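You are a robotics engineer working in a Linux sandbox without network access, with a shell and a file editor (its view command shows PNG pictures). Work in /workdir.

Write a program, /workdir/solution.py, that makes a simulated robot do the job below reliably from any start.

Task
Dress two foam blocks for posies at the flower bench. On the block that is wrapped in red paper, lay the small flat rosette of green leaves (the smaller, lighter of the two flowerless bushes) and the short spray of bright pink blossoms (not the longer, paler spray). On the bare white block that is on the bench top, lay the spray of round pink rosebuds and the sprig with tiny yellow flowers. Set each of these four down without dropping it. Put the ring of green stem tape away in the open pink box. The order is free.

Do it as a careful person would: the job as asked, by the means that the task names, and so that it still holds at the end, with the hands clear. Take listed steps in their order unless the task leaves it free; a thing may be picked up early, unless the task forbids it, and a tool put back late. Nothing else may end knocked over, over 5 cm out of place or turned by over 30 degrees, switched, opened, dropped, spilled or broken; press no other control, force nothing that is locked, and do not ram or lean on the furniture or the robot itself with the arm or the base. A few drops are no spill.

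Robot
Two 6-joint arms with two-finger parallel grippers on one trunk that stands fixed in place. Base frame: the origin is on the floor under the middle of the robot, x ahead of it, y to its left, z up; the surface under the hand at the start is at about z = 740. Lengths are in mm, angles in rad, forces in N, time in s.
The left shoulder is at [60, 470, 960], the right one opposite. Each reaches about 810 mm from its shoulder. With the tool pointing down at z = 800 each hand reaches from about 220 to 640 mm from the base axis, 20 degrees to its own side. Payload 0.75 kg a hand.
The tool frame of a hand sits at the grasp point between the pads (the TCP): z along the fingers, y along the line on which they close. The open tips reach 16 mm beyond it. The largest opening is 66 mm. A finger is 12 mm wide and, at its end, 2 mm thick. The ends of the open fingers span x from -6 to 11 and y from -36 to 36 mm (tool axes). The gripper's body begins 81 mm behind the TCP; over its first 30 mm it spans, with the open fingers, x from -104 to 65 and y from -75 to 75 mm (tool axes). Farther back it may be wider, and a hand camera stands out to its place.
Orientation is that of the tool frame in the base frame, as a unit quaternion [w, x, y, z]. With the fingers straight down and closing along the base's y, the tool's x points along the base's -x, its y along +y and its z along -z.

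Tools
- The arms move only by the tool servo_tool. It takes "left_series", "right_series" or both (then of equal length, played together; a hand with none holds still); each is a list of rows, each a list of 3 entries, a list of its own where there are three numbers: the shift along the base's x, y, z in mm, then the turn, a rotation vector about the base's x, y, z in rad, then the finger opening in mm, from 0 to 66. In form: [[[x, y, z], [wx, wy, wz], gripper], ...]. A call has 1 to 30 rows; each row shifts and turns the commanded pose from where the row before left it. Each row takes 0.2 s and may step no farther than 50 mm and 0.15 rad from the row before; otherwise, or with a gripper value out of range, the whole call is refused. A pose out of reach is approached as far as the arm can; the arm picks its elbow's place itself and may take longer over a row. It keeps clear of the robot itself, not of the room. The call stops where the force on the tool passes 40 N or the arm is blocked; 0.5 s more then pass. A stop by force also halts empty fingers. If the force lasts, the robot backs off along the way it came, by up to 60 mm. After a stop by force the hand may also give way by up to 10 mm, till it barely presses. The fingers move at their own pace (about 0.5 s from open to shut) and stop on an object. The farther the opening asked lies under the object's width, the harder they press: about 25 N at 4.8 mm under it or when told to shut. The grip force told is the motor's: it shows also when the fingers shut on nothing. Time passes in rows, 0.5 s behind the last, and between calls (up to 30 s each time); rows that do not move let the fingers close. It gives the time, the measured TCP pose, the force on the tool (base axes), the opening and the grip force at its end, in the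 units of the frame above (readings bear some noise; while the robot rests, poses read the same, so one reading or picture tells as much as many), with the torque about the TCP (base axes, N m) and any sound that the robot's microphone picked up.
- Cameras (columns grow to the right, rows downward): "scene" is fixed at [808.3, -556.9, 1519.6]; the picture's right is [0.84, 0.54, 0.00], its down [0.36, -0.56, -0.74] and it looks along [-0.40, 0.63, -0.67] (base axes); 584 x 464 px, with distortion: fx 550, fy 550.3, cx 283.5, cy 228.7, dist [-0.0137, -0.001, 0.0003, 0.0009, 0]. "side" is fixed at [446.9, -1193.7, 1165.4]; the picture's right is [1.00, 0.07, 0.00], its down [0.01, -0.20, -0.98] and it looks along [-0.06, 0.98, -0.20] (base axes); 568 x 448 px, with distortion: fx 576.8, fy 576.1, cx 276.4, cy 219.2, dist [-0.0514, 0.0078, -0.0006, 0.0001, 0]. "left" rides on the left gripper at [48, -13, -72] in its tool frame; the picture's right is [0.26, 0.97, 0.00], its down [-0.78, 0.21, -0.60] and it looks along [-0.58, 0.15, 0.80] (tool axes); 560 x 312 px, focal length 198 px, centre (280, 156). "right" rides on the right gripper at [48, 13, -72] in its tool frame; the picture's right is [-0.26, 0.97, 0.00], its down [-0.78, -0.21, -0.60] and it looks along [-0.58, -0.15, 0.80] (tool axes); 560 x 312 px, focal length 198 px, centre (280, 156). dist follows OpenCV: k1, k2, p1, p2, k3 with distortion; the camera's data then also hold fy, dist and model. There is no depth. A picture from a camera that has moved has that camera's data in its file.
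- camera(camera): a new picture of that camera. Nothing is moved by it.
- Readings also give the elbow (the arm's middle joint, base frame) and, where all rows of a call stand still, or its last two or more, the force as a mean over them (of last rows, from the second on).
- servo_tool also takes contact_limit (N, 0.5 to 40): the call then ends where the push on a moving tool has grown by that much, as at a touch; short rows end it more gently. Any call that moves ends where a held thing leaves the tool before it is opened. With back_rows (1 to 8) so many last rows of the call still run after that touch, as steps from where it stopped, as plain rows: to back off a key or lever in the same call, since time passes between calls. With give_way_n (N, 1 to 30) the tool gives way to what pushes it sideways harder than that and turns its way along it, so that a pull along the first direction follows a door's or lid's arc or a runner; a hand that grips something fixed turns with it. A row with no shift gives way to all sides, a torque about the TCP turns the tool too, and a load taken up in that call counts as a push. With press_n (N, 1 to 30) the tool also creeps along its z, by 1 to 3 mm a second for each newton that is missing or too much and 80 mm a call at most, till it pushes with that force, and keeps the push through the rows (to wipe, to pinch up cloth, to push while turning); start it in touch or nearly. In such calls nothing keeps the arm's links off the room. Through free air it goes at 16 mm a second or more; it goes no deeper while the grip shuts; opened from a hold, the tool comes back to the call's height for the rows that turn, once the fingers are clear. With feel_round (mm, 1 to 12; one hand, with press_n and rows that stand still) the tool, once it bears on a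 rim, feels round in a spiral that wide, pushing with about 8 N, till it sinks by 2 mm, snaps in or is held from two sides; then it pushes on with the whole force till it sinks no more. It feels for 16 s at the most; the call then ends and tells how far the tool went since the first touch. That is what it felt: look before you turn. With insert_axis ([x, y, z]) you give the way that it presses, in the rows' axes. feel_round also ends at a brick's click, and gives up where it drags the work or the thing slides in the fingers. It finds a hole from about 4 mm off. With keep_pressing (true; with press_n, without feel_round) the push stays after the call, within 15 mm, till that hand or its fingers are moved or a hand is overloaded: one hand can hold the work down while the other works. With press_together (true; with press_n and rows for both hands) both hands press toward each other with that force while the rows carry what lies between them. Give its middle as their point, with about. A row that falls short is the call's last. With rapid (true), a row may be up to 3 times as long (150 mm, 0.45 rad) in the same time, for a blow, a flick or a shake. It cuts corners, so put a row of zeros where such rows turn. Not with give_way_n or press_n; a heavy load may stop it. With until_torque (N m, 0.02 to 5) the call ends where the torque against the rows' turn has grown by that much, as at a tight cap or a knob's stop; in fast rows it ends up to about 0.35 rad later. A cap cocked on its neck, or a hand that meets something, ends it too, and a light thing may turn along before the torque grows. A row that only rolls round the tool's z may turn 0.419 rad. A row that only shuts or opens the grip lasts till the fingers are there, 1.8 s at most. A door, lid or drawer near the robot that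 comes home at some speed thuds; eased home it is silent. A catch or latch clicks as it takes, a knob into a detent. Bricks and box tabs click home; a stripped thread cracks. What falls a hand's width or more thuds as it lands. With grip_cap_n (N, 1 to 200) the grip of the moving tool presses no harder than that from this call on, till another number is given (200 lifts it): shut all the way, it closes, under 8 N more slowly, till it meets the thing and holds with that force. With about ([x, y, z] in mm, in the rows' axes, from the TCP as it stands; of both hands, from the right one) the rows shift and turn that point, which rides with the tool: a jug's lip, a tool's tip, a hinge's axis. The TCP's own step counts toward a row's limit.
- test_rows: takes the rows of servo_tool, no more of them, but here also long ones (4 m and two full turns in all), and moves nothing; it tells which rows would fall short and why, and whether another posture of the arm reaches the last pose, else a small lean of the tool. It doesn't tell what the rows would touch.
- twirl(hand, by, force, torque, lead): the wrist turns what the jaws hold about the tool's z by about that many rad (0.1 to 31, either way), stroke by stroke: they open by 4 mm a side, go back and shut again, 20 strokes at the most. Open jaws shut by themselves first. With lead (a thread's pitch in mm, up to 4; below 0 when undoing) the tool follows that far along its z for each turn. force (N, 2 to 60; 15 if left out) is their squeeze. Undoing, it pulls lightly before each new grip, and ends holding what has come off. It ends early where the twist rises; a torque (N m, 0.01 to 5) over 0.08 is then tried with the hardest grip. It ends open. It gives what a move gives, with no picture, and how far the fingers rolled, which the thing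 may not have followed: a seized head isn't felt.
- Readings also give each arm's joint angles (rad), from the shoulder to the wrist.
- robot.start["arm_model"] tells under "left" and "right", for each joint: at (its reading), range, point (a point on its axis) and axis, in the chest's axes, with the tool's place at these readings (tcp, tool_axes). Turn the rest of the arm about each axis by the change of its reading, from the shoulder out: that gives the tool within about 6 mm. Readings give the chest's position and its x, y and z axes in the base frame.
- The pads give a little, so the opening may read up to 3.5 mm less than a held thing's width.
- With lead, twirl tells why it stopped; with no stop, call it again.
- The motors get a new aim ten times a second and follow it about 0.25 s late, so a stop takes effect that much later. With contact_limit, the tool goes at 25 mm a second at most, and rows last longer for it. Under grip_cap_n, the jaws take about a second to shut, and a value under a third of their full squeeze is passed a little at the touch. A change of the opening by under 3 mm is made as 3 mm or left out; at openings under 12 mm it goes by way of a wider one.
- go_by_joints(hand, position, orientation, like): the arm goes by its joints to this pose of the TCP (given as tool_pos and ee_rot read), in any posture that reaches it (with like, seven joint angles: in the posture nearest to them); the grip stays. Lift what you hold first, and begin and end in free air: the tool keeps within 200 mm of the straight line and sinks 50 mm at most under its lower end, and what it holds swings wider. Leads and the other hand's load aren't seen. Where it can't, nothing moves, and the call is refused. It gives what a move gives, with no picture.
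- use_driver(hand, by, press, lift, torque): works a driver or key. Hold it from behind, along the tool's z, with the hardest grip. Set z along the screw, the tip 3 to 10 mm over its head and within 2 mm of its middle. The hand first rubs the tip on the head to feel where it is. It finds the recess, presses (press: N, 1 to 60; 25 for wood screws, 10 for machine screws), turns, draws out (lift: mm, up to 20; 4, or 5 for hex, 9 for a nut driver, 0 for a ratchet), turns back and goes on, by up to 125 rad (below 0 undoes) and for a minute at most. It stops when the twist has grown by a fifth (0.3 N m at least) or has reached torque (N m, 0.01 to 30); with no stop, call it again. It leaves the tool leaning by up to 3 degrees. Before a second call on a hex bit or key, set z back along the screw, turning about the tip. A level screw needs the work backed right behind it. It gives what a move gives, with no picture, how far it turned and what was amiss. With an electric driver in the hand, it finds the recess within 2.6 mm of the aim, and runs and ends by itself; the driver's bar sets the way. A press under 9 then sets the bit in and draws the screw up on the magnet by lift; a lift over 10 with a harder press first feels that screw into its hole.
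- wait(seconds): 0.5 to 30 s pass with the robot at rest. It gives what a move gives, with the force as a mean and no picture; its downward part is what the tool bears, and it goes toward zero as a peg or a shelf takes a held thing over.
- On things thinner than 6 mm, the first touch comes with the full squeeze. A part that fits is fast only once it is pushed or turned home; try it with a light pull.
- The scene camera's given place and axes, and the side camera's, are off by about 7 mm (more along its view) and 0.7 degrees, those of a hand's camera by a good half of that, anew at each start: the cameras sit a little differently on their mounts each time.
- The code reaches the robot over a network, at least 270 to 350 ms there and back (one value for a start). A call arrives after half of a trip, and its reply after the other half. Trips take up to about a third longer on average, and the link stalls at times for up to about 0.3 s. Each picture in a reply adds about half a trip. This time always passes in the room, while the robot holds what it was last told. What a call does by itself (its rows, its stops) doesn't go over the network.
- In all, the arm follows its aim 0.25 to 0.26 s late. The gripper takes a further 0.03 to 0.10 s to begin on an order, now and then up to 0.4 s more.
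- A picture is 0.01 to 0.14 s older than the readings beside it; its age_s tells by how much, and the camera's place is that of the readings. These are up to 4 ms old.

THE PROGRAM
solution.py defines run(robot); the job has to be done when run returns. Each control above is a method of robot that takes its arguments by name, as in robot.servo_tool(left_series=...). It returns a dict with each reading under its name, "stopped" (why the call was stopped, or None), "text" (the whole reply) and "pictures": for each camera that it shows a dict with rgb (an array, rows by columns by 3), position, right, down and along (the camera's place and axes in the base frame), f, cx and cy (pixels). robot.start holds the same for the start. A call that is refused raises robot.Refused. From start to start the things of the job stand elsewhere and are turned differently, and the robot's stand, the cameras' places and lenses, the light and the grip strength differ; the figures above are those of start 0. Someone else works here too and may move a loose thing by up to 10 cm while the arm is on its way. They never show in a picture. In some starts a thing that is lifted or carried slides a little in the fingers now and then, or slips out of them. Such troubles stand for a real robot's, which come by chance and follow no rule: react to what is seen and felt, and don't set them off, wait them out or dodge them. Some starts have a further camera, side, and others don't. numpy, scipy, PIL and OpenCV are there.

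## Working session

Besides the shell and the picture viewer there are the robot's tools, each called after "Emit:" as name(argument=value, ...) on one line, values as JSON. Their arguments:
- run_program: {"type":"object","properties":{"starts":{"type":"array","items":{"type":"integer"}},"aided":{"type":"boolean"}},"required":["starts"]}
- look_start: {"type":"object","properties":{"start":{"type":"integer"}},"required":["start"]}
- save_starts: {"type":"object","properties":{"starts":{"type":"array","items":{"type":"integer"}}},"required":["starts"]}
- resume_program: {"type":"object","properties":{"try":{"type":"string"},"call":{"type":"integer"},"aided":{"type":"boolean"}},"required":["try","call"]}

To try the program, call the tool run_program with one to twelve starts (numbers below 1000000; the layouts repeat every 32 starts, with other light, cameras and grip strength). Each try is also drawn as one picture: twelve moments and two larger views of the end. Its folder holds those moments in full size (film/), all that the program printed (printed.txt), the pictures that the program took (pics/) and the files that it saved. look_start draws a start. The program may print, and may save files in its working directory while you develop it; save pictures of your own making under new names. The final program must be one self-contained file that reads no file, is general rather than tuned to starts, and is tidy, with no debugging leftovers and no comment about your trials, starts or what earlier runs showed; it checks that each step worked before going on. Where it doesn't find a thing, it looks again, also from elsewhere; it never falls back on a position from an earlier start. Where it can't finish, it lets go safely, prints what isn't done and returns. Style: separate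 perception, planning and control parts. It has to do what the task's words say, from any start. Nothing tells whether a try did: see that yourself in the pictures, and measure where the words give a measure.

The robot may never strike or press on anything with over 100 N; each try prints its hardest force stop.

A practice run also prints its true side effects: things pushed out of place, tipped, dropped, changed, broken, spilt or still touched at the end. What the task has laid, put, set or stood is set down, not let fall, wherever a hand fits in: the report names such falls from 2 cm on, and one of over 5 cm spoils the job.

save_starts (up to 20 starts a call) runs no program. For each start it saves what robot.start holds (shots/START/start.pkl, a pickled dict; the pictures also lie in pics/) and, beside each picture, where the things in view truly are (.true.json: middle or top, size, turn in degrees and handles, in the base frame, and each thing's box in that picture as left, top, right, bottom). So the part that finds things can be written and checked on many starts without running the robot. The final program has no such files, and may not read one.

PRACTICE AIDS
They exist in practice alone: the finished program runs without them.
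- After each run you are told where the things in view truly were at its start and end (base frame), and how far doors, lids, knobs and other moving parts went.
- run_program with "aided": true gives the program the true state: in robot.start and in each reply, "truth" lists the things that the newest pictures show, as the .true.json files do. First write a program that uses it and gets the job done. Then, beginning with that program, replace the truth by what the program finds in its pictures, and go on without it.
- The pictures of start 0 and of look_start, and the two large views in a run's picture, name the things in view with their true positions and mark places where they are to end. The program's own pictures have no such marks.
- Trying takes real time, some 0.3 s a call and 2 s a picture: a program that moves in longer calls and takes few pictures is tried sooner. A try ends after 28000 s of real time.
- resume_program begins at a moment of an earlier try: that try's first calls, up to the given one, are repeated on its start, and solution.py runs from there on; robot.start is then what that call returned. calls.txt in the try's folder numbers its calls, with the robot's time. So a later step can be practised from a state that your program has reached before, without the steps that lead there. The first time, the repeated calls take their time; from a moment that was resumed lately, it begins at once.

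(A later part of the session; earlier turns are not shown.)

Emit:
run_program(starts=[24,25,26,27,28,29,30,31], aided=true)

```text
start 24: the program ran to its end; ended at 658 s after 273 calls; force stops 0; side effects: light leafy bush was let fall 2 cm into its place; picture: runs/017_start24/film.png
truly, at the start (base frame, mm): light leafy bush middle [292.0, 305.0, 766.0], turned -8.0 degrees; wrapped foam block middle [344.0, 63.0, 761.0], turned 67.0 degrees; rosebud spray middle [354.0, 513.0, 756.0], turned -42.0 degrees; foam block middle [440.0, 240.0, 763.0], turned -90.0 degrees; mimosa sprig middle [590.0, 68.0, 759.0], turned -91.0 degrees; bright blossom spray middle [735.0, 269.0, 766.0], turned -90.0 degrees; green stem tape middle [286.0, -196.0, 746.0], turned -170.0 degrees; gift box middle [420.0, -220.0, 788.0], turned -90.0 degrees; black paper offcut middle [607.0, -97.0, 744.0], its own corners [[533.0, -40.0, 756.0], [550.0, -155.0, 751.0], [675.0, -179.0, 741.0], [669.0, -15.0, 740.0]], 100% lying open
truly, at the end (base frame, mm): light leafy bush middle [389.0, 63.0, 813.0], turned 171.0 degrees; wrapped foam block middle [340.0, 67.0, 761.0], turned 67.0 degrees; rosebud spray middle [468.0, 258.0, 802.0], turned 39.0 degrees; foam block middle [441.0, 243.0, 763.0], turned -90.0 degrees; mimosa sprig middle [422.0, 269.0, 802.0], turned -40.0 degrees; bright blossom spray middle [322.0, 71.0, 807.0], turned -89.0 degrees; green stem tape middle [412.0, -223.0, 750.0], turned 25.0 degrees; gift box middle [420.0, -220.0, 788.0], turned -90.0 degrees; gold wrapping sheet middle [587.0, -273.0, 747.0], its own corners [[499.0, -201.0, 750.0], [515.0, -362.0, 740.0], [674.0, -348.0, 740.0], [660.0, -184.0, 740.0]],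 100% lying open; small grey offcut middle [640.0, -343.0, 747.0], its own corners [[617.0, -278.0, 754.0], [621.0, -346.0, 745.0], [662.0, -454.0, 741.0], [660.0, -293.0, 753.0]], 100% lying open
Setback: the tape ring slipped from the fingers.
Setback: the tape ring is out of reach.
Setback: the tape ring is out of reach.
Setback: the tape ring is out of reach.
Setback: the tape ring is out of reach.
Setback: the tape ring is out of reach.
Setback: the blossom spray slipped from the fingers.
Setback: the leaf rosette slipped from the fingers.
Setback: the yellow sprig slipped from the fingers.

start 25: the program ran to its end; ended at 660 s after 284 calls; force stops 0; side effects: none; picture: runs/017_start25/film.png
truly, at the start (base frame, mm): light leafy bush middle [277.0, 283.0, 766.0], turned -90.0 degrees; wrapped foam block middle [347.0, 32.0, 761.0], turned -23.0 degrees; rosebud spray middle [457.0, 447.0, 756.0], turned -100.0 degrees; foam block middle [425.0, 234.0, 763.0], turned -89.0 degrees; mimosa sprig middle [593.0, 67.0, 759.0], turned -87.0 degrees; bright blossom spray middle [735.0, 269.0, 766.0], turned -90.0 degrees; green stem tape middle [277.0, -142.0, 746.0], turned 3.0 degrees; gift box middle [422.0, -303.0, 788.0], turned -170.0 degrees; black paper offcut middle [607.0, -97.0, 744.0], its own corners [[533.0, -40.0, 756.0], [550.0, -154.0, 751.0], [675.0, -179.0, 741.0], [669.0, -15.0, 740.0]], 100% lying open; short maroon offcut middle [636.0, -109.0, 742.0], its own corners [[595.0, -81.0, 742.0], [580.0, -156.0, 748.0], [691.0, -184.0, 741.0], [678.0, -15.0, 740.0]], 100% lying open; gold wrapping sheet middle [587.0, -273.0, 747.0], its own corners [[499.0, -201.0, 750.0], [515.0, -362.0, 740.0], [674.0, -348.0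, 740.0], [660.0, -184.0, 740.0]], 100% lying open
truly, at the end (base frame, mm): light leafy bush middle [383.0, 1.0, 807.0], turned 33.0 degrees; wrapped foam block middle [349.0, 29.0, 761.0], turned -22.0 degrees; rosebud spray middle [403.0, 247.0, 828.0], turned 118.0 degrees; foam block middle [421.0, 234.0, 763.0], turned -86.0 degrees; mimosa sprig middle [402.0, 253.0, 802.0], turned -28.0 degrees; bright blossom spray middle [336.0, 22.0, 818.0], turned -104.0 degrees; green stem tape middle [422.0, -304.0, 750.0], turned 17.0 degrees; gift box middle [422.0, -303.0, 788.0], turned -170.0 degrees; gold wrapping sheet middle [587.0, -273.0, 747.0], its own corners [[499.0, -201.0, 750.0], [515.0, -362.0, 740.0], [674.0, -348.0, 740.0], [660.0, -184.0, 740.0]], 100% lying open; small grey offcut middle [640.0, -343.0, 747.0], its own corners [[617.0, -278.0, 754.0], [621.0, -346.0, 745.0], [662.0, -454.0, 741.0], [660.0, -293.0, 753.0]], 100% lying open
Setback: the yellow sprig slipped from the fingers.
Setback: the rosebud spray slipped from the fingers.

start 26: the program ran to its end; ended at 800 s after 313 calls; force stops 1, the hardest at 40 N; side effects: none; picture: runs/017_start26/film.png
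truly, at the start (base frame, mm): light leafy bush middle [256.0, 212.0, 766.0], turned -173.0 degrees; wrapped foam block middle [336.0, -20.0, 761.0], turned -63.0 degrees; rosebud spray middle [391.0, 477.0, 756.0], turned 70.0 degrees; foam block middle [398.0, 173.0, 763.0], turned 178.0 degrees; mimosa sprig middle [540.0, 18.0, 759.0], turned -91.0 degrees; bright blossom spray middle [685.0, 220.0, 766.0], turned -90.0 degrees; green stem tape middle [230.0, -170.0, 746.0], turned -90.0 degrees; gift box middle [281.0, -324.0, 788.0], turned 67.0 degrees; black paper offcut middle [557.0, -147.0, 744.0], its own corners [[483.0, -90.0, 756.0], [500.0, -204.0, 751.0], [625.0, -228.0, 741.0], [619.0, -65.0, 740.0]], 100% lying open
truly, at the end (base frame, mm): light leafy bush middle [336.0, -27.0, 807.0], turned -169.0 degrees; wrapped foam block middle [336.0, -20.0, 761.0], turned -63.0 degrees; rosebud spray middle [411.0, 157.0, 813.0], turned -26.0 degrees; foam block middle [398.0, 172.0, 763.0], turned 177.0 degrees; mimosa sprig middle [413.0, 177.0, 802.0], turned -134.0 degrees; bright blossom spray middle [279.0, 102.0, 787.0], turned -88.0 degrees; green stem tape middle [282.0, -329.0, 750.0], turned -15.0 degrees; gift box middle [281.0, -324.0, 788.0], turned 67.0 degrees; gold wrapping sheet middle [537.0, -323.0, 747.0], its own corners [[449.0, -251.0, 750.0], [465.0, -412.0, 740.0], [624.0, -398.0, 740.0], [610.0, -234.0, 740.0]], 100% lying open; red wrapping square middle [676.0, 76.0, 740.0], its own corners [[621.0, 156.0, 740.0], [570.0, 27.0, 740.0], [742.0, -13.0, 740.0], [773.0, 133.0, 740.0]], 100% lying open; narrow tape roll middle [686.0, 71.0, 747.0], turned -90.0 degrees; free end of the tape middle [691.0, 71.0, 747.0],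 its own corners [[648.0, 92.0, 741.0], [648.0, 92.0, 752.0], [644.0, 58.0, 753.0], [644.0, 58.0, 741.0]], 33% lying open; black paper offcut middle [557.0, -147.0, 744.0], its own corners [[483.0, -90.0, 756.0], [500.0, -204.0, 751.0], [625.0, -228.0, 741.0], [619.0, -65.0, 740.0]], 100% lying open; small grey offcut middle [590.0, -393.0, 747.0], its own corners [[567.0, -328.0, 754.0], [572.0, -396.0, 745.0], [612.0, -504.0, 741.0], [610.0, -343.0, 753.0]], 100% lying open; short maroon offcut middle [586.0, -159.0, 742.0], its own corners [[545.0, -131.0, 742.0], [530.0, -206.0, 748.0], [641.0, -234.0, 741.0], [628.0, -65.0, 740.0]], 100% lying open; long cream ribbon middle [715.0, 0.0, 746.0], its own corners [[571.0, 122.0, 744.0], [948.0, -8.0, 766.0], [946.0, -16.0, 757.0], [582.0, 120.0, 740.0]], 86% lying open
Setback: the blossom spray slipped from the fingers.
Setback: the blossom spray has moved.
Setback: the fingers missed the blossom spray.
Setback: the blossom spray has moved.
Setback: the blossom spray has moved.
Setback: the blossom spray has moved.
Setback: the yellow sprig slipped from the fingers.
Setback: the rosebud spray slipped from the fingers.
time up

start 27: the program ran to its end; ended at 805 s after 329 calls; force stops 0; side effects: none; picture: runs/017_start27/film.png
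truly, at the start (base frame, mm): light leafy bush middle [277.0, 383.0, 766.0], turned -90.0 degrees; wrapped foam block middle [383.0, 175.0, 761.0], turned 134.0 degrees; rosebud spray middle [392.0, 617.0, 756.0], turned 42.0 degrees; foam block middle [429.0, 405.0, 763.0], turned 3.0 degrees; mimosa sprig middle [590.0, 168.0, 759.0], turned -91.0 degrees; bright blossom spray middle [735.0, 370.0, 766.0], turned -90.0 degrees; green stem tape middle [360.0, -94.0, 746.0], turned 111.0 degrees; gift box middle [394.0, -253.0, 788.0], turned -169.0 degrees; small grey offcut middle [640.0, -243.0, 747.0], its own corners [[617.0, -178.0, 754.0], [622.0, -246.0, 745.0], [662.0, -354.0, 741.0], [660.0, -193.0, 753.0]], 100% lying open
truly, at the end (base frame, mm): light leafy bush middle [359.0, 177.0, 827.0], turned 3.0 degrees; wrapped foam block middle [383.0, 176.0, 761.0], turned 134.0 degrees; rosebud spray middle [445.0, 411.0, 837.0], turned 153.0 degrees; foam block middle [442.0, 414.0, 763.0], turned 2.0 degrees; mimosa sprig middle [462.0, 433.0, 802.0], turned -118.0 degrees; bright blossom spray middle [415.0, 221.0, 826.0], turned 152.0 degrees; green stem tape middle [390.0, -264.0, 750.0], turned 83.0 degrees; gift box middle [393.0, -260.0, 788.0], turned -170.0 degrees; lily stem middle [818.0, 261.0, 805.0], turned -87.0 degrees; pale blossom spray middle [821.0, 313.0, 773.0], turned -101.0 degrees; peony bud stem middle [828.0, 424.0, 780.0], turned -88.0 degrees; red wrapping square middle [726.0, 226.0, 740.0], its own corners [[671.0, 306.0, 740.0], [620.0, 177.0, 740.0], [792.0, 137.0, 740.0], [823.0, 283.0, 740.0]], 100% lying open; narrow tape roll middle [736.0, 221.0, 747.0], turned -90.0 degrees; free end of the tape middle [741.0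, 221.0, 747.0], its own corners [[698.0, 242.0, 741.0], [698.0, 242.0, 752.0], [694.0, 208.0, 753.0], [694.0, 208.0, 741.0]], 34% lying open; white rose spray middle [875.0, 299.0, 841.0], turned -107.0 degrees
Setback: the tape ring slipped from the fingers.
Setback: the blossom spray slipped from the fingers.
Setback: the leaf rosette slipped from the fingers.
Setback: the rosebud spray slipped from the fingers.
time up

start 28: the program ran to its end; ended at 803 s after 315 calls; force stops 5, the hardest at 40 N; side effects: yellow sprig was dropped, not set down; picture: runs/017_start28/film.png
truly, at the start (base frame, mm): light leafy bush middle [277.0, 283.0, 766.0], turned -90.0 degrees; wrapped foam block middle [324.0, 81.0, 761.0], turned -84.0 degrees; rosebud spray middle [342.0, 437.0, 756.0], turned 164.0 degrees; foam block middle [432.0, 249.0, 763.0], turned -172.0 degrees; mimosa sprig middle [590.0, 68.0, 759.0], turned -91.0 degrees; bright blossom spray middle [735.0, 269.0, 766.0], turned -90.0 degrees; green stem tape middle [352.0, -74.0, 746.0], turned 64.0 degrees; gift box middle [388.0, -321.0, 788.0], turned -156.0 degrees
truly, at the end (base frame, mm): light leafy bush middle [289.0, 64.0, 807.0], turned 6.0 degrees; wrapped foam block middle [319.0, 81.0, 761.0], turned -84.0 degrees; rosebud spray middle [419.0, 237.0, 802.0], turned 172.0 degrees; foam block middle [429.0, 248.0, 763.0], turned -172.0 degrees; mimosa sprig middle [502.0, 226.0, 781.0], turned -65.0 degrees; bright blossom spray middle [337.0, 94.0, 807.0], turned 114.0 degrees; green stem tape middle [389.0, -326.0, 750.0], turned -112.0 degrees; gift box middle [388.0, -321.0, 788.0], turned -156.0 degrees; lily stem middle [818.0, 161.0, 805.0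], turned -87.0 degrees; red wrapping square middle [726.0, 126.0, 740.0], its own corners [[671.0, 206.0, 740.0], [620.0, 77.0, 740.0], [792.0, 37.0, 740.0], [823.0, 183.0, 740.0]], 100% lying open; narrow tape roll middle [736.0, 121.0, 747.0], turned -90.0 degrees; free end of the tape middle [741.0, 120.0, 747.0], its own corners [[698.0, 142.0, 741.0], [698.0, 142.0, 752.0], [694.0, 108.0, 753.0], [694.0, 108.0, 741.0]], 34% lying open; pale blossom spray middle [821.0, 213.0, 773.0], turned -101.0 degrees; white rose spray middle [875.0, 199.0, 841.0], turned -107.0 degrees; long cream ribbon middle [765.0, 50.0, 746.0], its own corners [[624.0, 172.0, 746.0], [998.0, 42.0, 766.0], [996.0, 34.0, 757.0], [634.0, 170.0, 740.0]], 83% lying open; peony bud stem middle [828.0, 324.0, 780.0], turned -88.0 degrees
Setback: the leaf rosette slipped from the fingers.
Setback: the yellow sprig slipped from the fingers.
Setback: the yellow sprig has moved.
Setback: the yellow sprig has moved.
Setback: the yellow sprig has moved.
Setback: the yellow sprig has moved.
Setback: the yellow sprig has moved.
Setback: the rosebud spray slipped from the fingers.
time up

start 29: the program ran to its end; ended at 802 s after 337 calls; force stops 1, the hardest at 40 N; side effects: none; picture: runs/017_start29/film.png
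truly, at the start (base frame, mm): light leafy bush middle [285.0, 300.0, 766.0], turned 177.0 degrees; wrapped foam block middle [383.0, 80.0, 761.0], turned -111.0 degrees; rosebud spray middle [390.0, 526.0, 756.0], turned -57.0 degrees; foam block middle [440.0, 240.0, 763.0], turned -90.0 degrees; mimosa sprig middle [590.0, 68.0, 759.0], turned -91.0 degrees; bright blossom spray middle [735.0, 269.0, 766.0], turned -90.0 degrees; green stem tape middle [366.0, -144.0, 746.0], turned 94.0 degrees; gift box middle [351.0, -326.0, 788.0], turned 66.0 degrees; black paper offcut middle [607.0, -97.0, 744.0], its own corners [[533.0, -40.0, 756.0], [550.0, -155.0, 751.0], [675.0, -179.0, 741.0], [669.0, -15.0, 740.0]], 100% lying open; short maroon offcut middle [636.0, -109.0, 742.0], its own corners [[595.0, -81.0, 742.0], [580.0, -156.0, 748.0], [691.0, -184.0, 741.0], [678.0, -15.0, 740.0]], 100% lying open; gold wrapping sheet middle [587.0, -273.0, 747.0], its own corners [[499.0, -201.0, 750.0], [515.0, -362.0, 740.0], [674.0, -348.0, 740.0], [660.0, -184.0, 740.0]], 100% lying open
truly, at the end (base frame, mm): light leafy bush middle [427.0, 98.0, 807.0], turned -127.0 degrees; wrapped foam block middle [383.0, 81.0, 761.0], turned -111.0 degrees; rosebud spray middle [390.0, 526.0, 756.0], turned -57.0 degrees; foam block middle [440.0, 240.0, 763.0], turned -90.0 degrees; mimosa sprig middle [398.0, 363.0, 761.0], turned 160.0 degrees; bright blossom spray middle [354.0, 87.0, 805.0], turned -89.0 degrees; green stem tape middle [356.0, -318.0, 750.0], turned -99.0 degrees; gift box middle [348.0, -330.0, 788.0], turned 67.0 degrees; red wrapping square middle [726.0, 126.0, 740.0], its own corners [[671.0, 206.0, 740.0], [620.0, 77.0, 740.0], [792.0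, 37.0, 740.0], [823.0, 183.0, 740.0]], 100% lying open; peony bud stem middle [828.0, 324.0, 780.0], turned -88.0 degrees; narrow tape roll middle [736.0, 121.0, 747.0], turned -90.0 degrees; pale blossom spray middle [821.0, 213.0, 773.0], turned -101.0 degrees; free end of the tape middle [741.0, 120.0, 747.0], its own corners [[698.0, 142.0, 741.0], [698.0, 142.0, 752.0], [694.0, 108.0, 753.0], [694.0, 108.0, 741.0]], 34% lying open; gold wrapping sheet middle [587.0, -273.0, 747.0], its own corners [[499.0, -201.0, 750.0], [515.0, -362.0, 740.0], [674.0, -348.0, 740.0], [660.0, -184.0, 740.0]], 100% lying open; lily stem middle [818.0, 161.0, 805.0], turned -87.0 degrees; small grey offcut middle [640.0, -343.0, 747.0], its own corners [[617.0, -278.0, 754.0], [621.0, -346.0, 745.0], [662.0, -454.0, 741.0], [660.0, -293.0, 753.0]], 100% lying open
Setback: the tape ring slipped from the fingers.
Setback: the blossom spray slipped from the fingers.
Setback: the leaf rosette slipped from the fingers.
Setback: the yellow sprig has moved.
Setback: the yellow sprig has moved.
time up

start 30: the program ran to its end; ended at 683 s after 292 calls; force stops 0; side effects: none; picture: runs/017_start30/film.png
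truly, at the start (base frame, mm): light leafy bush middle [281.0, 234.0, 766.0], turned 0.0 degrees; wrapped foam block middle [399.0, 80.0, 761.0], turned -1.0 degrees; rosebud spray middle [412.0, 434.0, 756.0], turned -124.0 degrees; foam block middle [436.0, 231.0, 763.0], turned -95.0 degrees; mimosa sprig middle [590.0, 68.0, 759.0], turned -91.0 degrees; bright blossom spray middle [735.0, 269.0, 766.0], turned -90.0 degrees; green stem tape middle [367.0, -123.0, 746.0], turned -100.0 degrees; gift box middle [362.0, -261.0, 788.0], turned 177.0 degrees; black paper offcut middle [607.0, -97.0, 744.0], its own corners [[533.0, -40.0, 756.0], [550.0, -155.0, 751.0], [675.0, -179.0, 741.0], [669.0, -15.0, 740.0]], 100% lying open
truly, at the end (base frame, mm): light leafy bush middle [427.0, 39.0, 808.0], turned -140.0 degrees; wrapped foam block middle [399.0, 79.0, 761.0], turned 0.0 degrees; rosebud spray middle [415.0, 248.0, 819.0], turned -142.0 degrees; foam block middle [422.0, 238.0, 763.0], turned -95.0 degrees; mimosa sprig middle [392.0, 265.0, 802.0], turned -22.0 degrees; bright blossom spray middle [398.0, 108.0, 807.0], turned -145.0 degrees; green stem tape middle [370.0, -263.0, 750.0], turned 39.0 degrees; gift box middle [362.0, -261.0, 788.0], turned 177.0 degrees; gold wrapping sheet middle [587.0, -273.0, 747.0], its own corners [[499.0, -201.0, 750.0], [515.0, -362.0, 740.0], [674.0, -348.0, 740.0], [660.0, -184.0, 740.0]], 100% lying open; small grey offcut middle [640.0, -343.0, 747.0], its own corners [[617.0, -278.0, 754.0], [621.0, -346.0, 745.0], [662.0, -454.0, 741.0], [660.0, -293.0, 753.0]], 100% lying open; strip of tape middle [194.0, 732.0, 740.0], its own corners [[164.0, 737.0, 740.0], [164.0, 725.0, 740.0], [224.0, 726.0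, 740.0], [224.0, 738.0, 740.0]], 100% lying open
Setback: the tape ring slipped from the fingers.
Setback: the tape ring is out of reach.
Setback: the tape ring is out of reach.
Setback: the tape ring is out of reach.
Setback: the tape ring is out of reach.
Setback: the tape ring is out of reach.
Setback: the leaf rosette slipped from the fingers.
Setback: the leaf rosette slipped from the fingers.
Setback: the rosebud spray slipped from the fingers.

start 31: the program ran to its end; ended at 612 s after 256 calls; force stops 0; side effects: none; picture: runs/017_start31/film.png
truly, at the start (base frame, mm): light leafy bush middle [277.0, 283.0, 766.0], turned -90.0 degrees; wrapped foam block middle [411.0, 47.0, 761.0], turned -88.0 degrees; rosebud spray middle [491.0, 406.0, 766.0], turned -158.0 degrees; foam block middle [440.0, 240.0, 763.0], turned -90.0 degrees; mimosa sprig middle [591.0, 68.0, 759.0], turned -90.0 degrees; bright blossom spray middle [735.0, 269.0, 766.0], turned -90.0 degrees; green stem tape middle [362.0, -90.0, 746.0], turned 91.0 degrees; gift box middle [354.0, -270.0, 788.0], turned 103.0 degrees; black paper offcut middle [607.0, -97.0, 744.0], its own corners [[533.0, -40.0, 756.0], [550.0, -155.0, 751.0], [675.0, -179.0, 741.0], [669.0, -15.0, 740.0]], 100% lying open; short maroon offcut middle [636.0, -109.0, 742.0], its own corners [[595.0, -81.0, 742.0], [580.0, -156.0, 748.0], [691.0, -184.0, 741.0], [678.0, -15.0, 740.0]], 100% lying open; gold wrapping sheet middle [587.0, -273.0, 747.0], its own corners [[499.0, -201.0, 750.0], [515.0, -362.0, 740.0], [674.0, -348.0, 740.0], [660.0, -184.0, 740.0]], 100% lying open
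truly, at the end (base frame, mm): light leafy bush middle [425.0, 73.0, 815.0], turned 158.0 degrees; wrapped foam block middle [412.0, 46.0, 761.0], turned -87.0 degrees; rosebud spray middle [449.0, 204.0, 801.0], turned -152.0 degrees; foam block middle [443.0, 238.0, 763.0], turned -90.0 degrees; mimosa sprig middle [418.0, 263.0, 802.0], turned -37.0 degrees; bright blossom spray middle [393.0, 21.0, 799.0], turned -82.0 degrees; green stem tape middle [356.0, -273.0, 750.0], turned -19.0 degrees; gift box middle [354.0, -270.0, 788.0], turned 103.0 degrees; gold wrapping sheet middle [587.0, -273.0, 747.0], its own corners [[499.0, -201.0, 750.0], [515.0, -362.0, 740.0], [674.0, -348.0, 740.0], [660.0, -184.0, 740.0]], 100% lying open; small grey offcut middle [640.0, -343.0, 747.0], its own corners [[617.0, -278.0, 754.0], [621.0, -346.0, 745.0], [662.0, -454.0, 741.0], [660.0, -293.0, 753.0]], 100% lying open
Setback: the leaf rosette slipped from the fingers.
Setback: the yellow sprig slipped from the fingers.
Setback: the rosebud spray slipped from the fingers.
```

```bash
cd /workdir; cat > dev/lg.sh <<'E'
# lg.sh run from to
awk -v a=${2:-0} -v b=${3:-9999} '$1>=a && $1<=b' /workdir/runs/$1/log.txt | grep -vE 'calibrated|RESYNC|rss' | awk '{$2="";printf "%s | ", $0} END{print ""}' | sed 's/  */ /g; s/yellow sprig/ys/g; s/rosebud spray/rb/g; s/blossom spray/bs/g; s/leaf rosette/lr/g; s/tape ring/tr/g; s/identify/id/g; s/slipped from the fingers/slipped/g; s/stopped in row//'
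E
sh dev/lg.sh 017_start26 50; echo; sh dev/lg.sh 017_start29 180
```

```text
56 id red block 6 L0.83 seen1.5 at 326,-23,739 y-64 t0 true 336,-20,761,-63,0 | 56 id white block 6 L0.78 seen3.0 at 389,173,740 y-1 t0 true 398,173,763,178,0 | 56 id bs 6 L0.81 seen2.1 at 676,216,741 y-1 t0 true 685,220,766,-90,9 | 56 id lr 6 L0.95 seen1.4 at 248,211,741 y4 t2 true 256,212,766,-173,2 | 56 id ys 6 L0.89 seen3.1 at 528,13,741 y0 t9 true 540,18,759,-91,33 | 56 id rb 6 L0.67 seen3.0 at 386,477,739 y59 t1 true 391,477,756,70,26 | 60 grasp bs hold-47,8,50 c0.4 lean18 slack0.25 side31 | 71 ~ blossom 685,220,766,-90,9 -> 687,213,766,-98,9 | 72 squeeze gap13.0 | 73 ~ blossom 687,213,766,-98,9 -> 682,215,778,-99,9 | 75 DROP at 371,29,898 | 76 ~ blossom 345,-3,869,134,11 -> 280,102,788,-88,146 | 77 LOST bright bs | 78 ! check_hold the bs slipped | 78 ! lay the bs slipped | 83 id bs 2 L0.51 seen1.9 at 320,40,760 y-102 t17 true 280,102,788,-88,147 | 89 id bs 5 None true 280,102,788,-88,147 | 101 id bs 6 L0.62 seen3.0 at 783,237,844 y-21 t85 true 280,102,788,-88,147 | 105 id bs 2 L0.57 seen2.0 at 788,232,839 y-25 t76 true 280,102,788,-88,147 | 111 id bs 5 L0.53 seen5.0 at 785,239,844 y-18 t75 true 280,102,788,-88,147 | 111 grasp bs hold-47,8,50 c5.6 lean42 slack0.16 side-67 | 113 moved? bs True n1 L0.49>0.55 seen0.94 d13 | 115 ! take the bs has moved | 119 id bs 2 L0.51 seen2.0 at 789,241,840 y-17 t69 true 280,102,788,-88,147 | 125 id bs 5 L0.54 seen5.0 at 791,237,838 y-21 t66 true 280,102,788,-88,147 | 125 grasp bs hold-47,8,50 c6.3 lean42 slack0.16 side62 | 135 squeeze gap0.0 | 135 let go gap0.0 | 138 ! take the fingers missed the bs | 142 id bs 2 L0.55 seen2.0 at 794,236,841 y-21 t70 true 280,102,788,-88,147 | 147 STOP  16 (left hand): the force on the tool passed its limit at 40 N (the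 reading | 147 SHORT left hand out of reach, approached as far as the arm can: row 15 (row 15: the arm is stretched; short by 3.0 mm and 0.07 rad) | 149 id bs 5 L0.54 seen5.0 at 798,235,827 y-24 t56 true 280,102,788,-88,147 | 149 grasp bs hold-47,8,50 c6.9 lean42 slack0.17 side-56 | 151 moved? bs True n1 L0.41>0.48 seen0.91 d11 | 153 ! take the bs has moved | 157 id bs 2 L0.53 seen2.0 at 795,236,826 y-22 t57 true 280,102,788,-88,147 | 163 id bs 5 L0.53 seen5.0 at 795,235,828 y-23 t59 true 280,102,788,-88,147 | 163 grasp bs hold-47,8,50 c6.8 lean42 slack0.17 side-59 | 165 moved? bs True n1 L0.43>0.49 seen0.93 d9 | 167 ! take the bs has moved | 171 id bs 2 L0.53 seen2.0 at 795,235,827 y-22 t59 true 280,102,788,-88,147 | 177 id bs 5 L0.54 seen5.0 at 798,235,823 y-22 t56 true 280,102,788,-88,147 | 177 grasp bs hold-47,8,50 c6.3 lean42 slack0.16 side-57 | 179 moved? bs True n1 L0.43>0.50 seen0.92 d6 | 181 ! take the bs has moved | 185 grasp lr hold15,47,27 c0.0 lean0 slack0.32 side47 | 195 squeeze gap45.5 | 196 ~ leaf 255,212,766,-173,2 -> 249,217,796,-173,2 | 203 approach 3,-2,3 z 838 F 1,-4,6 | 205 let go gap45.2 335,-27,806,-169,5 plan 5,0,40 y72 | 213 id lr 2 L0.96 seen2.0 at 330,-29,780 y8 t1 true 336,-27,807,-169,2 | 213 PLACED lr True est 7,0,41 y72 t1 true 6,-3,46 t2 | 217 grasp ys hold10,55,33 c0.6 lean19 slack0.20 side45 | 227 squeeze gap14.0 | 228 ~ yellow 539,19,762,-92,37 -> 534,22,776,-89,37 | 229 DROP at 484,182,867 | 230 ~ yellow 465,135,855,-113,30 -> 473,132,777,-88,51 | 231 swing off 37,-50,-22 | 231 LOST mimosa sprig | 232 ! check_hold the ys slipped | 232 ! lay the ys slipped | 236 id ys 2 L0.73 seen2.0 at 449,128,764 y-23 t42 true 473,132,777,-88,51 | 241 SHORT left hand out of reach, approached as far as the arm can: row 15 (row 15: the arm is stretched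; short by 4.0 mm and 0.122 rad) | 243 id ys 5 L0.72 seen5.0 at 449,128,766 y-23 t42 true 473,132,777,-88,51 | 243 grasp ys hold-19,14,36 c3.6 lean12 slack0.35 side-8 | 252 ~ yellow 473,132,777,-88,51 -> 476,128,775,-88,49 | 253 squeeze gap17.4 | 254 ~ yellow 477,128,776,-88,49 -> 474,130,819,-169,88 | 262 let go gap2.3 406,186,822,178,67 plan 15,20,42 y-36 | 263 ~ yellow 406,186,822,178,67 -> 412,180,802,-135,23 | 269 PLACED ys True est 6,9,42 y-46 t7 true -14,-9,39 t23 | 273 grasp rb hold-48,-51,20 c0.8 lean0 slack0.41 side-65 | 283 squeeze gap36.9 | 284 ~ rosebud 393,477,757,68,27 -> 386,477,785,68,29 | 285 DROP at 397,409,806 | 286 ~ rosebud 386,477,805,68,29 -> 385,478,756,69,26 | 287 swing off 67,268,-79 | 287 LOST rb | 288 ! check_hold the rb slipped | 288 ! lay the rb slipped | 293 grasp rb hold-48,-51,20 c0.7 lean0 slack0.39 side-65 | 303 squeeze gap36.7 | 304 ~ rosebud 385,476,758,69,29 -> 378,478,788,69,31 | 310 let go gap28.1 410,158,816,-26,30 plan 14,-20,52 y-36 | 311 ~ rosebud 410,158,816,-26,30 -> 411,157,813,-26,29 | 311 ~ yellow 410,180,802,-132,24 -> 413,177,802,-134,24 | 313 TIME UP | 

189 squeeze gap6.8 | 190 ~ yellow 601,62,763,-70,44 -> 596,66,773,-73,42 | 192 DROP at 457,134,962 | 193 ~ leaf 415,98,814,-174,13 -> 417,102,807,-171,3 | 193 ~ yellow 443,124,928,99,37 -> 436,111,848,121,86 | 199 approach -3,2,-3 z 840 F -8,11,2 | 202 let go gap0.8 437,111,848,120,86 plan 15,18,41 y-36 | 209 id ys 2 None true 437,111,848,120,86 | 215 id ys 5 None true 437,111,848,120,86 | 227 id ys 6 L0.70 seen0.6 at 463,88,804 y158 t72 true 437,111,848,120,86 | 231 id ys 2 None true 437,111,848,120,86 | 237 id ys 5 L0.67 seen1.3 at 457,106,839 y142 t81 true 437,111,848,120,86 | 237 PLACED ys False est -133,-26,99 y53 t81 true 129,-3,85 t86 | 241 id ys 2 None true 437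,111,848,120,86 | 242 SHORT left hand out of reach, approached as far as the arm can: row 12 (row 12: the arm is stretched; short by 5.0 mm and 0.052 rad) | 248 id ys 5 L0.73 seen1.1 at 453,107,848 y141 t80 true 437,111,848,120,86 | 248 grasp ys hold-45,-38,11 c3.3 lean0 slack0.35 side1 | 258 ~ leaf 417,102,807,-171,3 -> 421,86,807,-139,2 | 258 ~ yellow 437,111,848,120,86 -> 434,104,848,150,85 | 258 ~ blossom 359,90,807,-83,9 -> 354,87,805,-89,12 | 259 squeeze gap4.9 | 260 ~ leaf 422,86,807,-138,2 -> 432,95,837,-130,9 | 260 ~ yellow 434,104,848,151,85 -> 439,109,882,168,94 | 261 ~ leaf 432,95,837,-130,9 -> 427,98,807,-127,3 | 267 let go gap1.7 419,283,836,-136,126 plan 15,10,95 y68 | 268 ~ yellow 419,283,836,-136,126 -> 398,363,761,160,139 | 274 id ys 2 None true 398,363,761,160,139 | 280 id ys 5 L0.67 seen4.4 at 385,363,779 y2 t164 true 398,363,761,160,139 | 284 id ys 2 L0.53 seen2.0 at 386,363,779 y-2 t166 true 398,363,761,160,139 | 290 id ys 5 L0.51 seen5.0 at 385,363,778 y3 t165 true 398,363,761,160,139 | 290 PLACED ys False est 124,49,39 y-86 t165 true -123,-42,-2 t139 | 294 id ys 2 L0.65 seen2.0 at 386,363,779 y-11 t165 true 398,363,761,160,139 | 300 id ys 5 L0.61 seen5.0 at 387,363,779 y-16 t165 true 398,363,761,160,139 | 300 grasp ys hold10,55,33 c0.5 lean6 slack0.51 side57 | 304 moved? ys True n1 L0.44>0.46 seen0.75 d1 | 306 ! take the ys has moved | 310 id ys 2 L0.65 seen2.0 at 387,363,780 y-20 t166 true 398,363,761,160,139 | 316 id ys 5 L0.60 seen5.0 at 387,363,779 y-17 t166 true 398,363,761,160,139 | 316 grasp ys hold10,55,33 c0.7 lean6 slack0.51 side56 | 320 moved? ys True n1 L0.35>0.38 seen0.77 d1 | 322 ! take the ys has moved | 326 id ys 2 L0.53 seen2.0 at 387,362,780 y-25 t168 true 398,363,761,160,139 | 332 id ys 5 L0.56 seen5.0 at 387,363,779 y-16 t166 true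 398,363,761,160,139 | 332 grasp ys hold10,55,33 c0.6 lean6 slack0.51 side56 | 336 moved? ys True n1 L0.49>0.50 seen0.77 d0 | 337 TIME UP | 
```

```bash
cd /workdir; ls; ls parts dev; wc -l parts/*.py; cat parts/p0_head.py parts/p1_geometry.py
```

```text
dev
parts
pics
runs
shots
solution.py
start0
view
dev:
__pycache__
clean.py
clouds1.pkl
collect.py
colstat.py
core.py
ds
ds.py
e1.py
e2.py
e3.py
e4.py
e5.py
e6.py
e7.py
e8.py
e9.py
edit.py
ev.py
extra.py
fitm.py
h2.py
jumps.py
lg.sh
lib0.py
lib1.py
mk.sh
mkshapes.py
mock.py
mont.py
mvs.py
parts_v016
prep.py
sfm.py
show.py
spy.py
t1.py
t10.py
t2.py
t3.py
t4.py
t5.py
t6.py
t7.py
t8.py
t9.py
tab.py
top.py
trial.py
x1.py

parts:
p0_head.py
p1_geometry.py
p2_camera.py
p3_colours.py
p4a_points.py
p4b_shapes.py
p5_plan.py
p6_arm.py
p7_job.py
   33 parts/p0_head.py
  144 parts/p1_geometry.py
  184 parts/p2_camera.py
  217 parts/p3_colours.py
  108 parts/p4a_points.py
  103 parts/p4b_shapes.py
  306 parts/p5_plan.py
  160 parts/p6_arm.py
  323 parts/p7_job.py
 1578 total
from collections import defaultdict, namedtuple
from copy import copy

import cv2
import numpy as np
from scipy.ndimage import maximum_filter1d, uniform_filter1d
from scipy.optimize import least_squares
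from scipy.spatial.distance import cdist
from scipy.spatial.transform import Rotation

BENCH_Z = 740.0
BOX_FLOOR, BLOCK_TOP = BENCH_Z + 4, BENCH_Z + 43
UP = np.array([0.0, 0.0, 1.0])
TIP = 16.0          # the fingertips reach this far beyond the tool's origin
WIDE_OPEN = 66.0
STAND_FRONT, STAND_TOP = 190.0, 825.0       # the slab on which the arms are mounted
LOOK_HEIGHT = 885.0                         # the tool clears all things on the bench from here up
HEADROOM = 50.0                             # kept under a travelling hand, which sags a little
HOVER = 85.0                                # the last stretch to a grasp runs along the fingers

# The underside of the gripper's body and of its cameras, in the tool's frame.
BODY_POINTS = np.array([[x, y, z] for x, half, z in [(65, 35, -62), (30, 75, -80), (-30, 75, -80),
                                                     (-65, 25, -81), (-104, 25, -85)]
                        for y in np.linspace(-half, half, 5)])


def finger_outline(gap, side):
    """Corners of one finger, in the tool's frame."""
    rows = [(TIP, -6, 6, 0, 2.5), (-40, -24, 22, 3, 24), (-62, -30, 30, 4, 26)]
    return np.array([[x, side * (gap / 2 + y), z] for z, x0, x1, y0, y1 in rows
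                     for x in (x0, x1) for y in (y0, y1)], float)


# ======================================================================================
# Geometry and kinematics
# ======================================================================================

def unit(v):
    v = np.asarray(v, float)
    return v / np.linalg.norm(v, axis=-1, keepdims=True)


def rotation(vector):
    return cv2.Rodrigues(np.asarray(vector, float))[0]


def turn_between(r_from, r_to):
    return Rotation.from_matrix(r_to @ r_from.T).as_rotvec()


def yawed(angle):
    return rotation([0.0, 0.0, angle])


def heading(angle):
    return np.array([np.cos(angle), np.sin(angle), 0.0])


def wrapped(angle):
    return (angle + np.pi) % (2 * np.pi) - np.pi


def signed_angle(u, v, axis):
    return np.arctan2(axis @ np.cross(u, v), u @ v - (u @ axis) * (v @ axis))


def nearest_rotation(matrix):
    u, _, vt = np.linalg.svd(matrix)
    return u @ vt


class Pose:
    """A frame: the columns of `r` are its axes, `p` is its origin."""

    def __init__(self, p, r=None):
        self.p = np.array(p, float)
        self.r = np.eye(3) if r is None else np.array(r, float)

    def __matmul__(self, other):
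        return Pose(self.place(other.p), self.r @ other.r)

    def inverse(self):
        return Pose(-self.r.T @ self.p, self.r.T)

    def place(self, points):
        return np.asarray(points) @ self.r.T + self.p

    def local(self, points):
        return (np.asarray(points) - self.p) @ self.r

    def shifted(self, shift):
        return Pose(self.p + shift, self.r)

    def is_near(self, other, distance, angle):
        return (np.linalg.norm(self.p - other.p) < distance
                and np.trace(self.r.T @ other.r) > 1 + 2 * np.cos(angle))

    @property
    def yaw(self):
        return np.arctan2(self.r[1, 0] - self.r[0, 1], self.r[0, 0] + self.r[1, 1])


def tool_axes(yaw, lean=0.0, lean_toward=0.0):
    """Fingers down with the camera facing `yaw`, then leant so that they point outward."""
    down = np.diag([-1.0, 1.0, -1.0])
    return rotation(heading(lean_toward - np.pi / 2) * lean) @ yawed(yaw) @ down


class Kinematics:
    """One arm (base, shoulder, elbow and a spherical wrist), from the robot's own model."""

    JOINTS = [0, 1, 3, 4, 5, 6]

    def __init__(self, start, hand):
        model = start["arm_model"][hand]
        chest = np.array(start["chest position"])
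        self.at = np.array(model["at"])[self.JOINTS]
        self.limits = np.array(model["range"])[self.JOINTS]
        self.points = np.array(model["point"])[self.JOINTS] + chest
        self.axes = unit(np.array(model["axis"])[self.JOINTS])
        self.home = Pose(model["tcp"] + chest, nearest_rotation(np.array(model["tool_axes"]).T))
        self.shoulder, elbow, wrist = self.points[[1, 2, 4]]
        self.upper_arm = np.linalg.norm(elbow - self.shoulder)
        self.forearm = np.linalg.norm(wrist - elbow)
        self.wrist_in_tool = self.home.local(wrist)
        self.home_angles = self._arm_angles(wrist)

    def _arm_angles(self, wrist):
        d = wrist - self.shoulder
        a, b, c = self.upper_arm, self.forearm, np.linalg.norm(d)
        if not abs(a - b) < c < a + b:
            return None
        rise = np.arcsin(d[2] / c) + np.arccos((a * a + c * c - b * b) / (2 * a * c))
        bend = np.arccos((a * a + b * b - c * c) / (2 * a * b))
        return np.array([np.sign(self.axes[0, 2]) * np.arctan2(d[1], d[0]), -rise, -bend])

    def _turn(self, joint, angle):
        return rotation(self.axes[joint] * (angle - self.at[joint]))

    def forward(self, q):
        r, p = np.eye(3), np.zeros(3)
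        for joint, point in enumerate(self.points):
            turn = self._turn(joint, q[joint])
            r, p = r @ turn, r @ (point - turn @ point) + p
        return Pose(p, r) @ self.home

    def inverse(self, pose):
        """Joint angles with the elbow up and the wrist bent down; None if too far away."""
        angles = self._arm_angles(pose.place(self.wrist_in_tool))
        if angles is None:
            return None
        q = np.r_[self.at[:3] + angles - self.home_angles, 0.0, 0.0, 0.0]
        arm = self._turn(0, q[0]) @ self._turn(1, q[1]) @ self._turn(2, q[2])
        wrist = arm.T @ pose.r @ self.home.r.T
        roll, pitch, spin = self.axes[3:]
        q[4] = np.arccos(np.clip(roll @ wrist @ spin, -1, 1))
        q[3] = self.at[3] + signed_angle(self._turn(4, q[4]) @ spin, wrist @ spin, roll)
        rest = (self._turn(3, q[3]) @ self._turn(4, q[4])).T @ wrist
        q[5] = self.at[5] + signed_angle(pitch, rest @ pitch, spin)
        return wrapped(q)

    def slack(self, q):
        """How far (rad) a posture is from the limits, a straight elbow and a straight wrist."""
        if q is None:
            return -1.0
        to_limits = min((q - self.limits[:, 0]).min(), (self.limits[:, 1] - q).min())
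        return min(to_limits, (q[2] - 0.3) / 2, q[4] - 0.15, 1.7 - abs(q[3]))

    def raised(self, q, lift):
        """The tool's pose when the shoulder alone lifts it, which is always within reach."""
        reach = np.linalg.norm((self.forward(q).p - self.shoulder)[:2])
        return self.forward(q - np.eye(6)[1] * lift / reach)

    def bearing(self, point):
        return np.arctan2(point[1] - self.shoulder[1], point[0] - self.shoulder[0])
```

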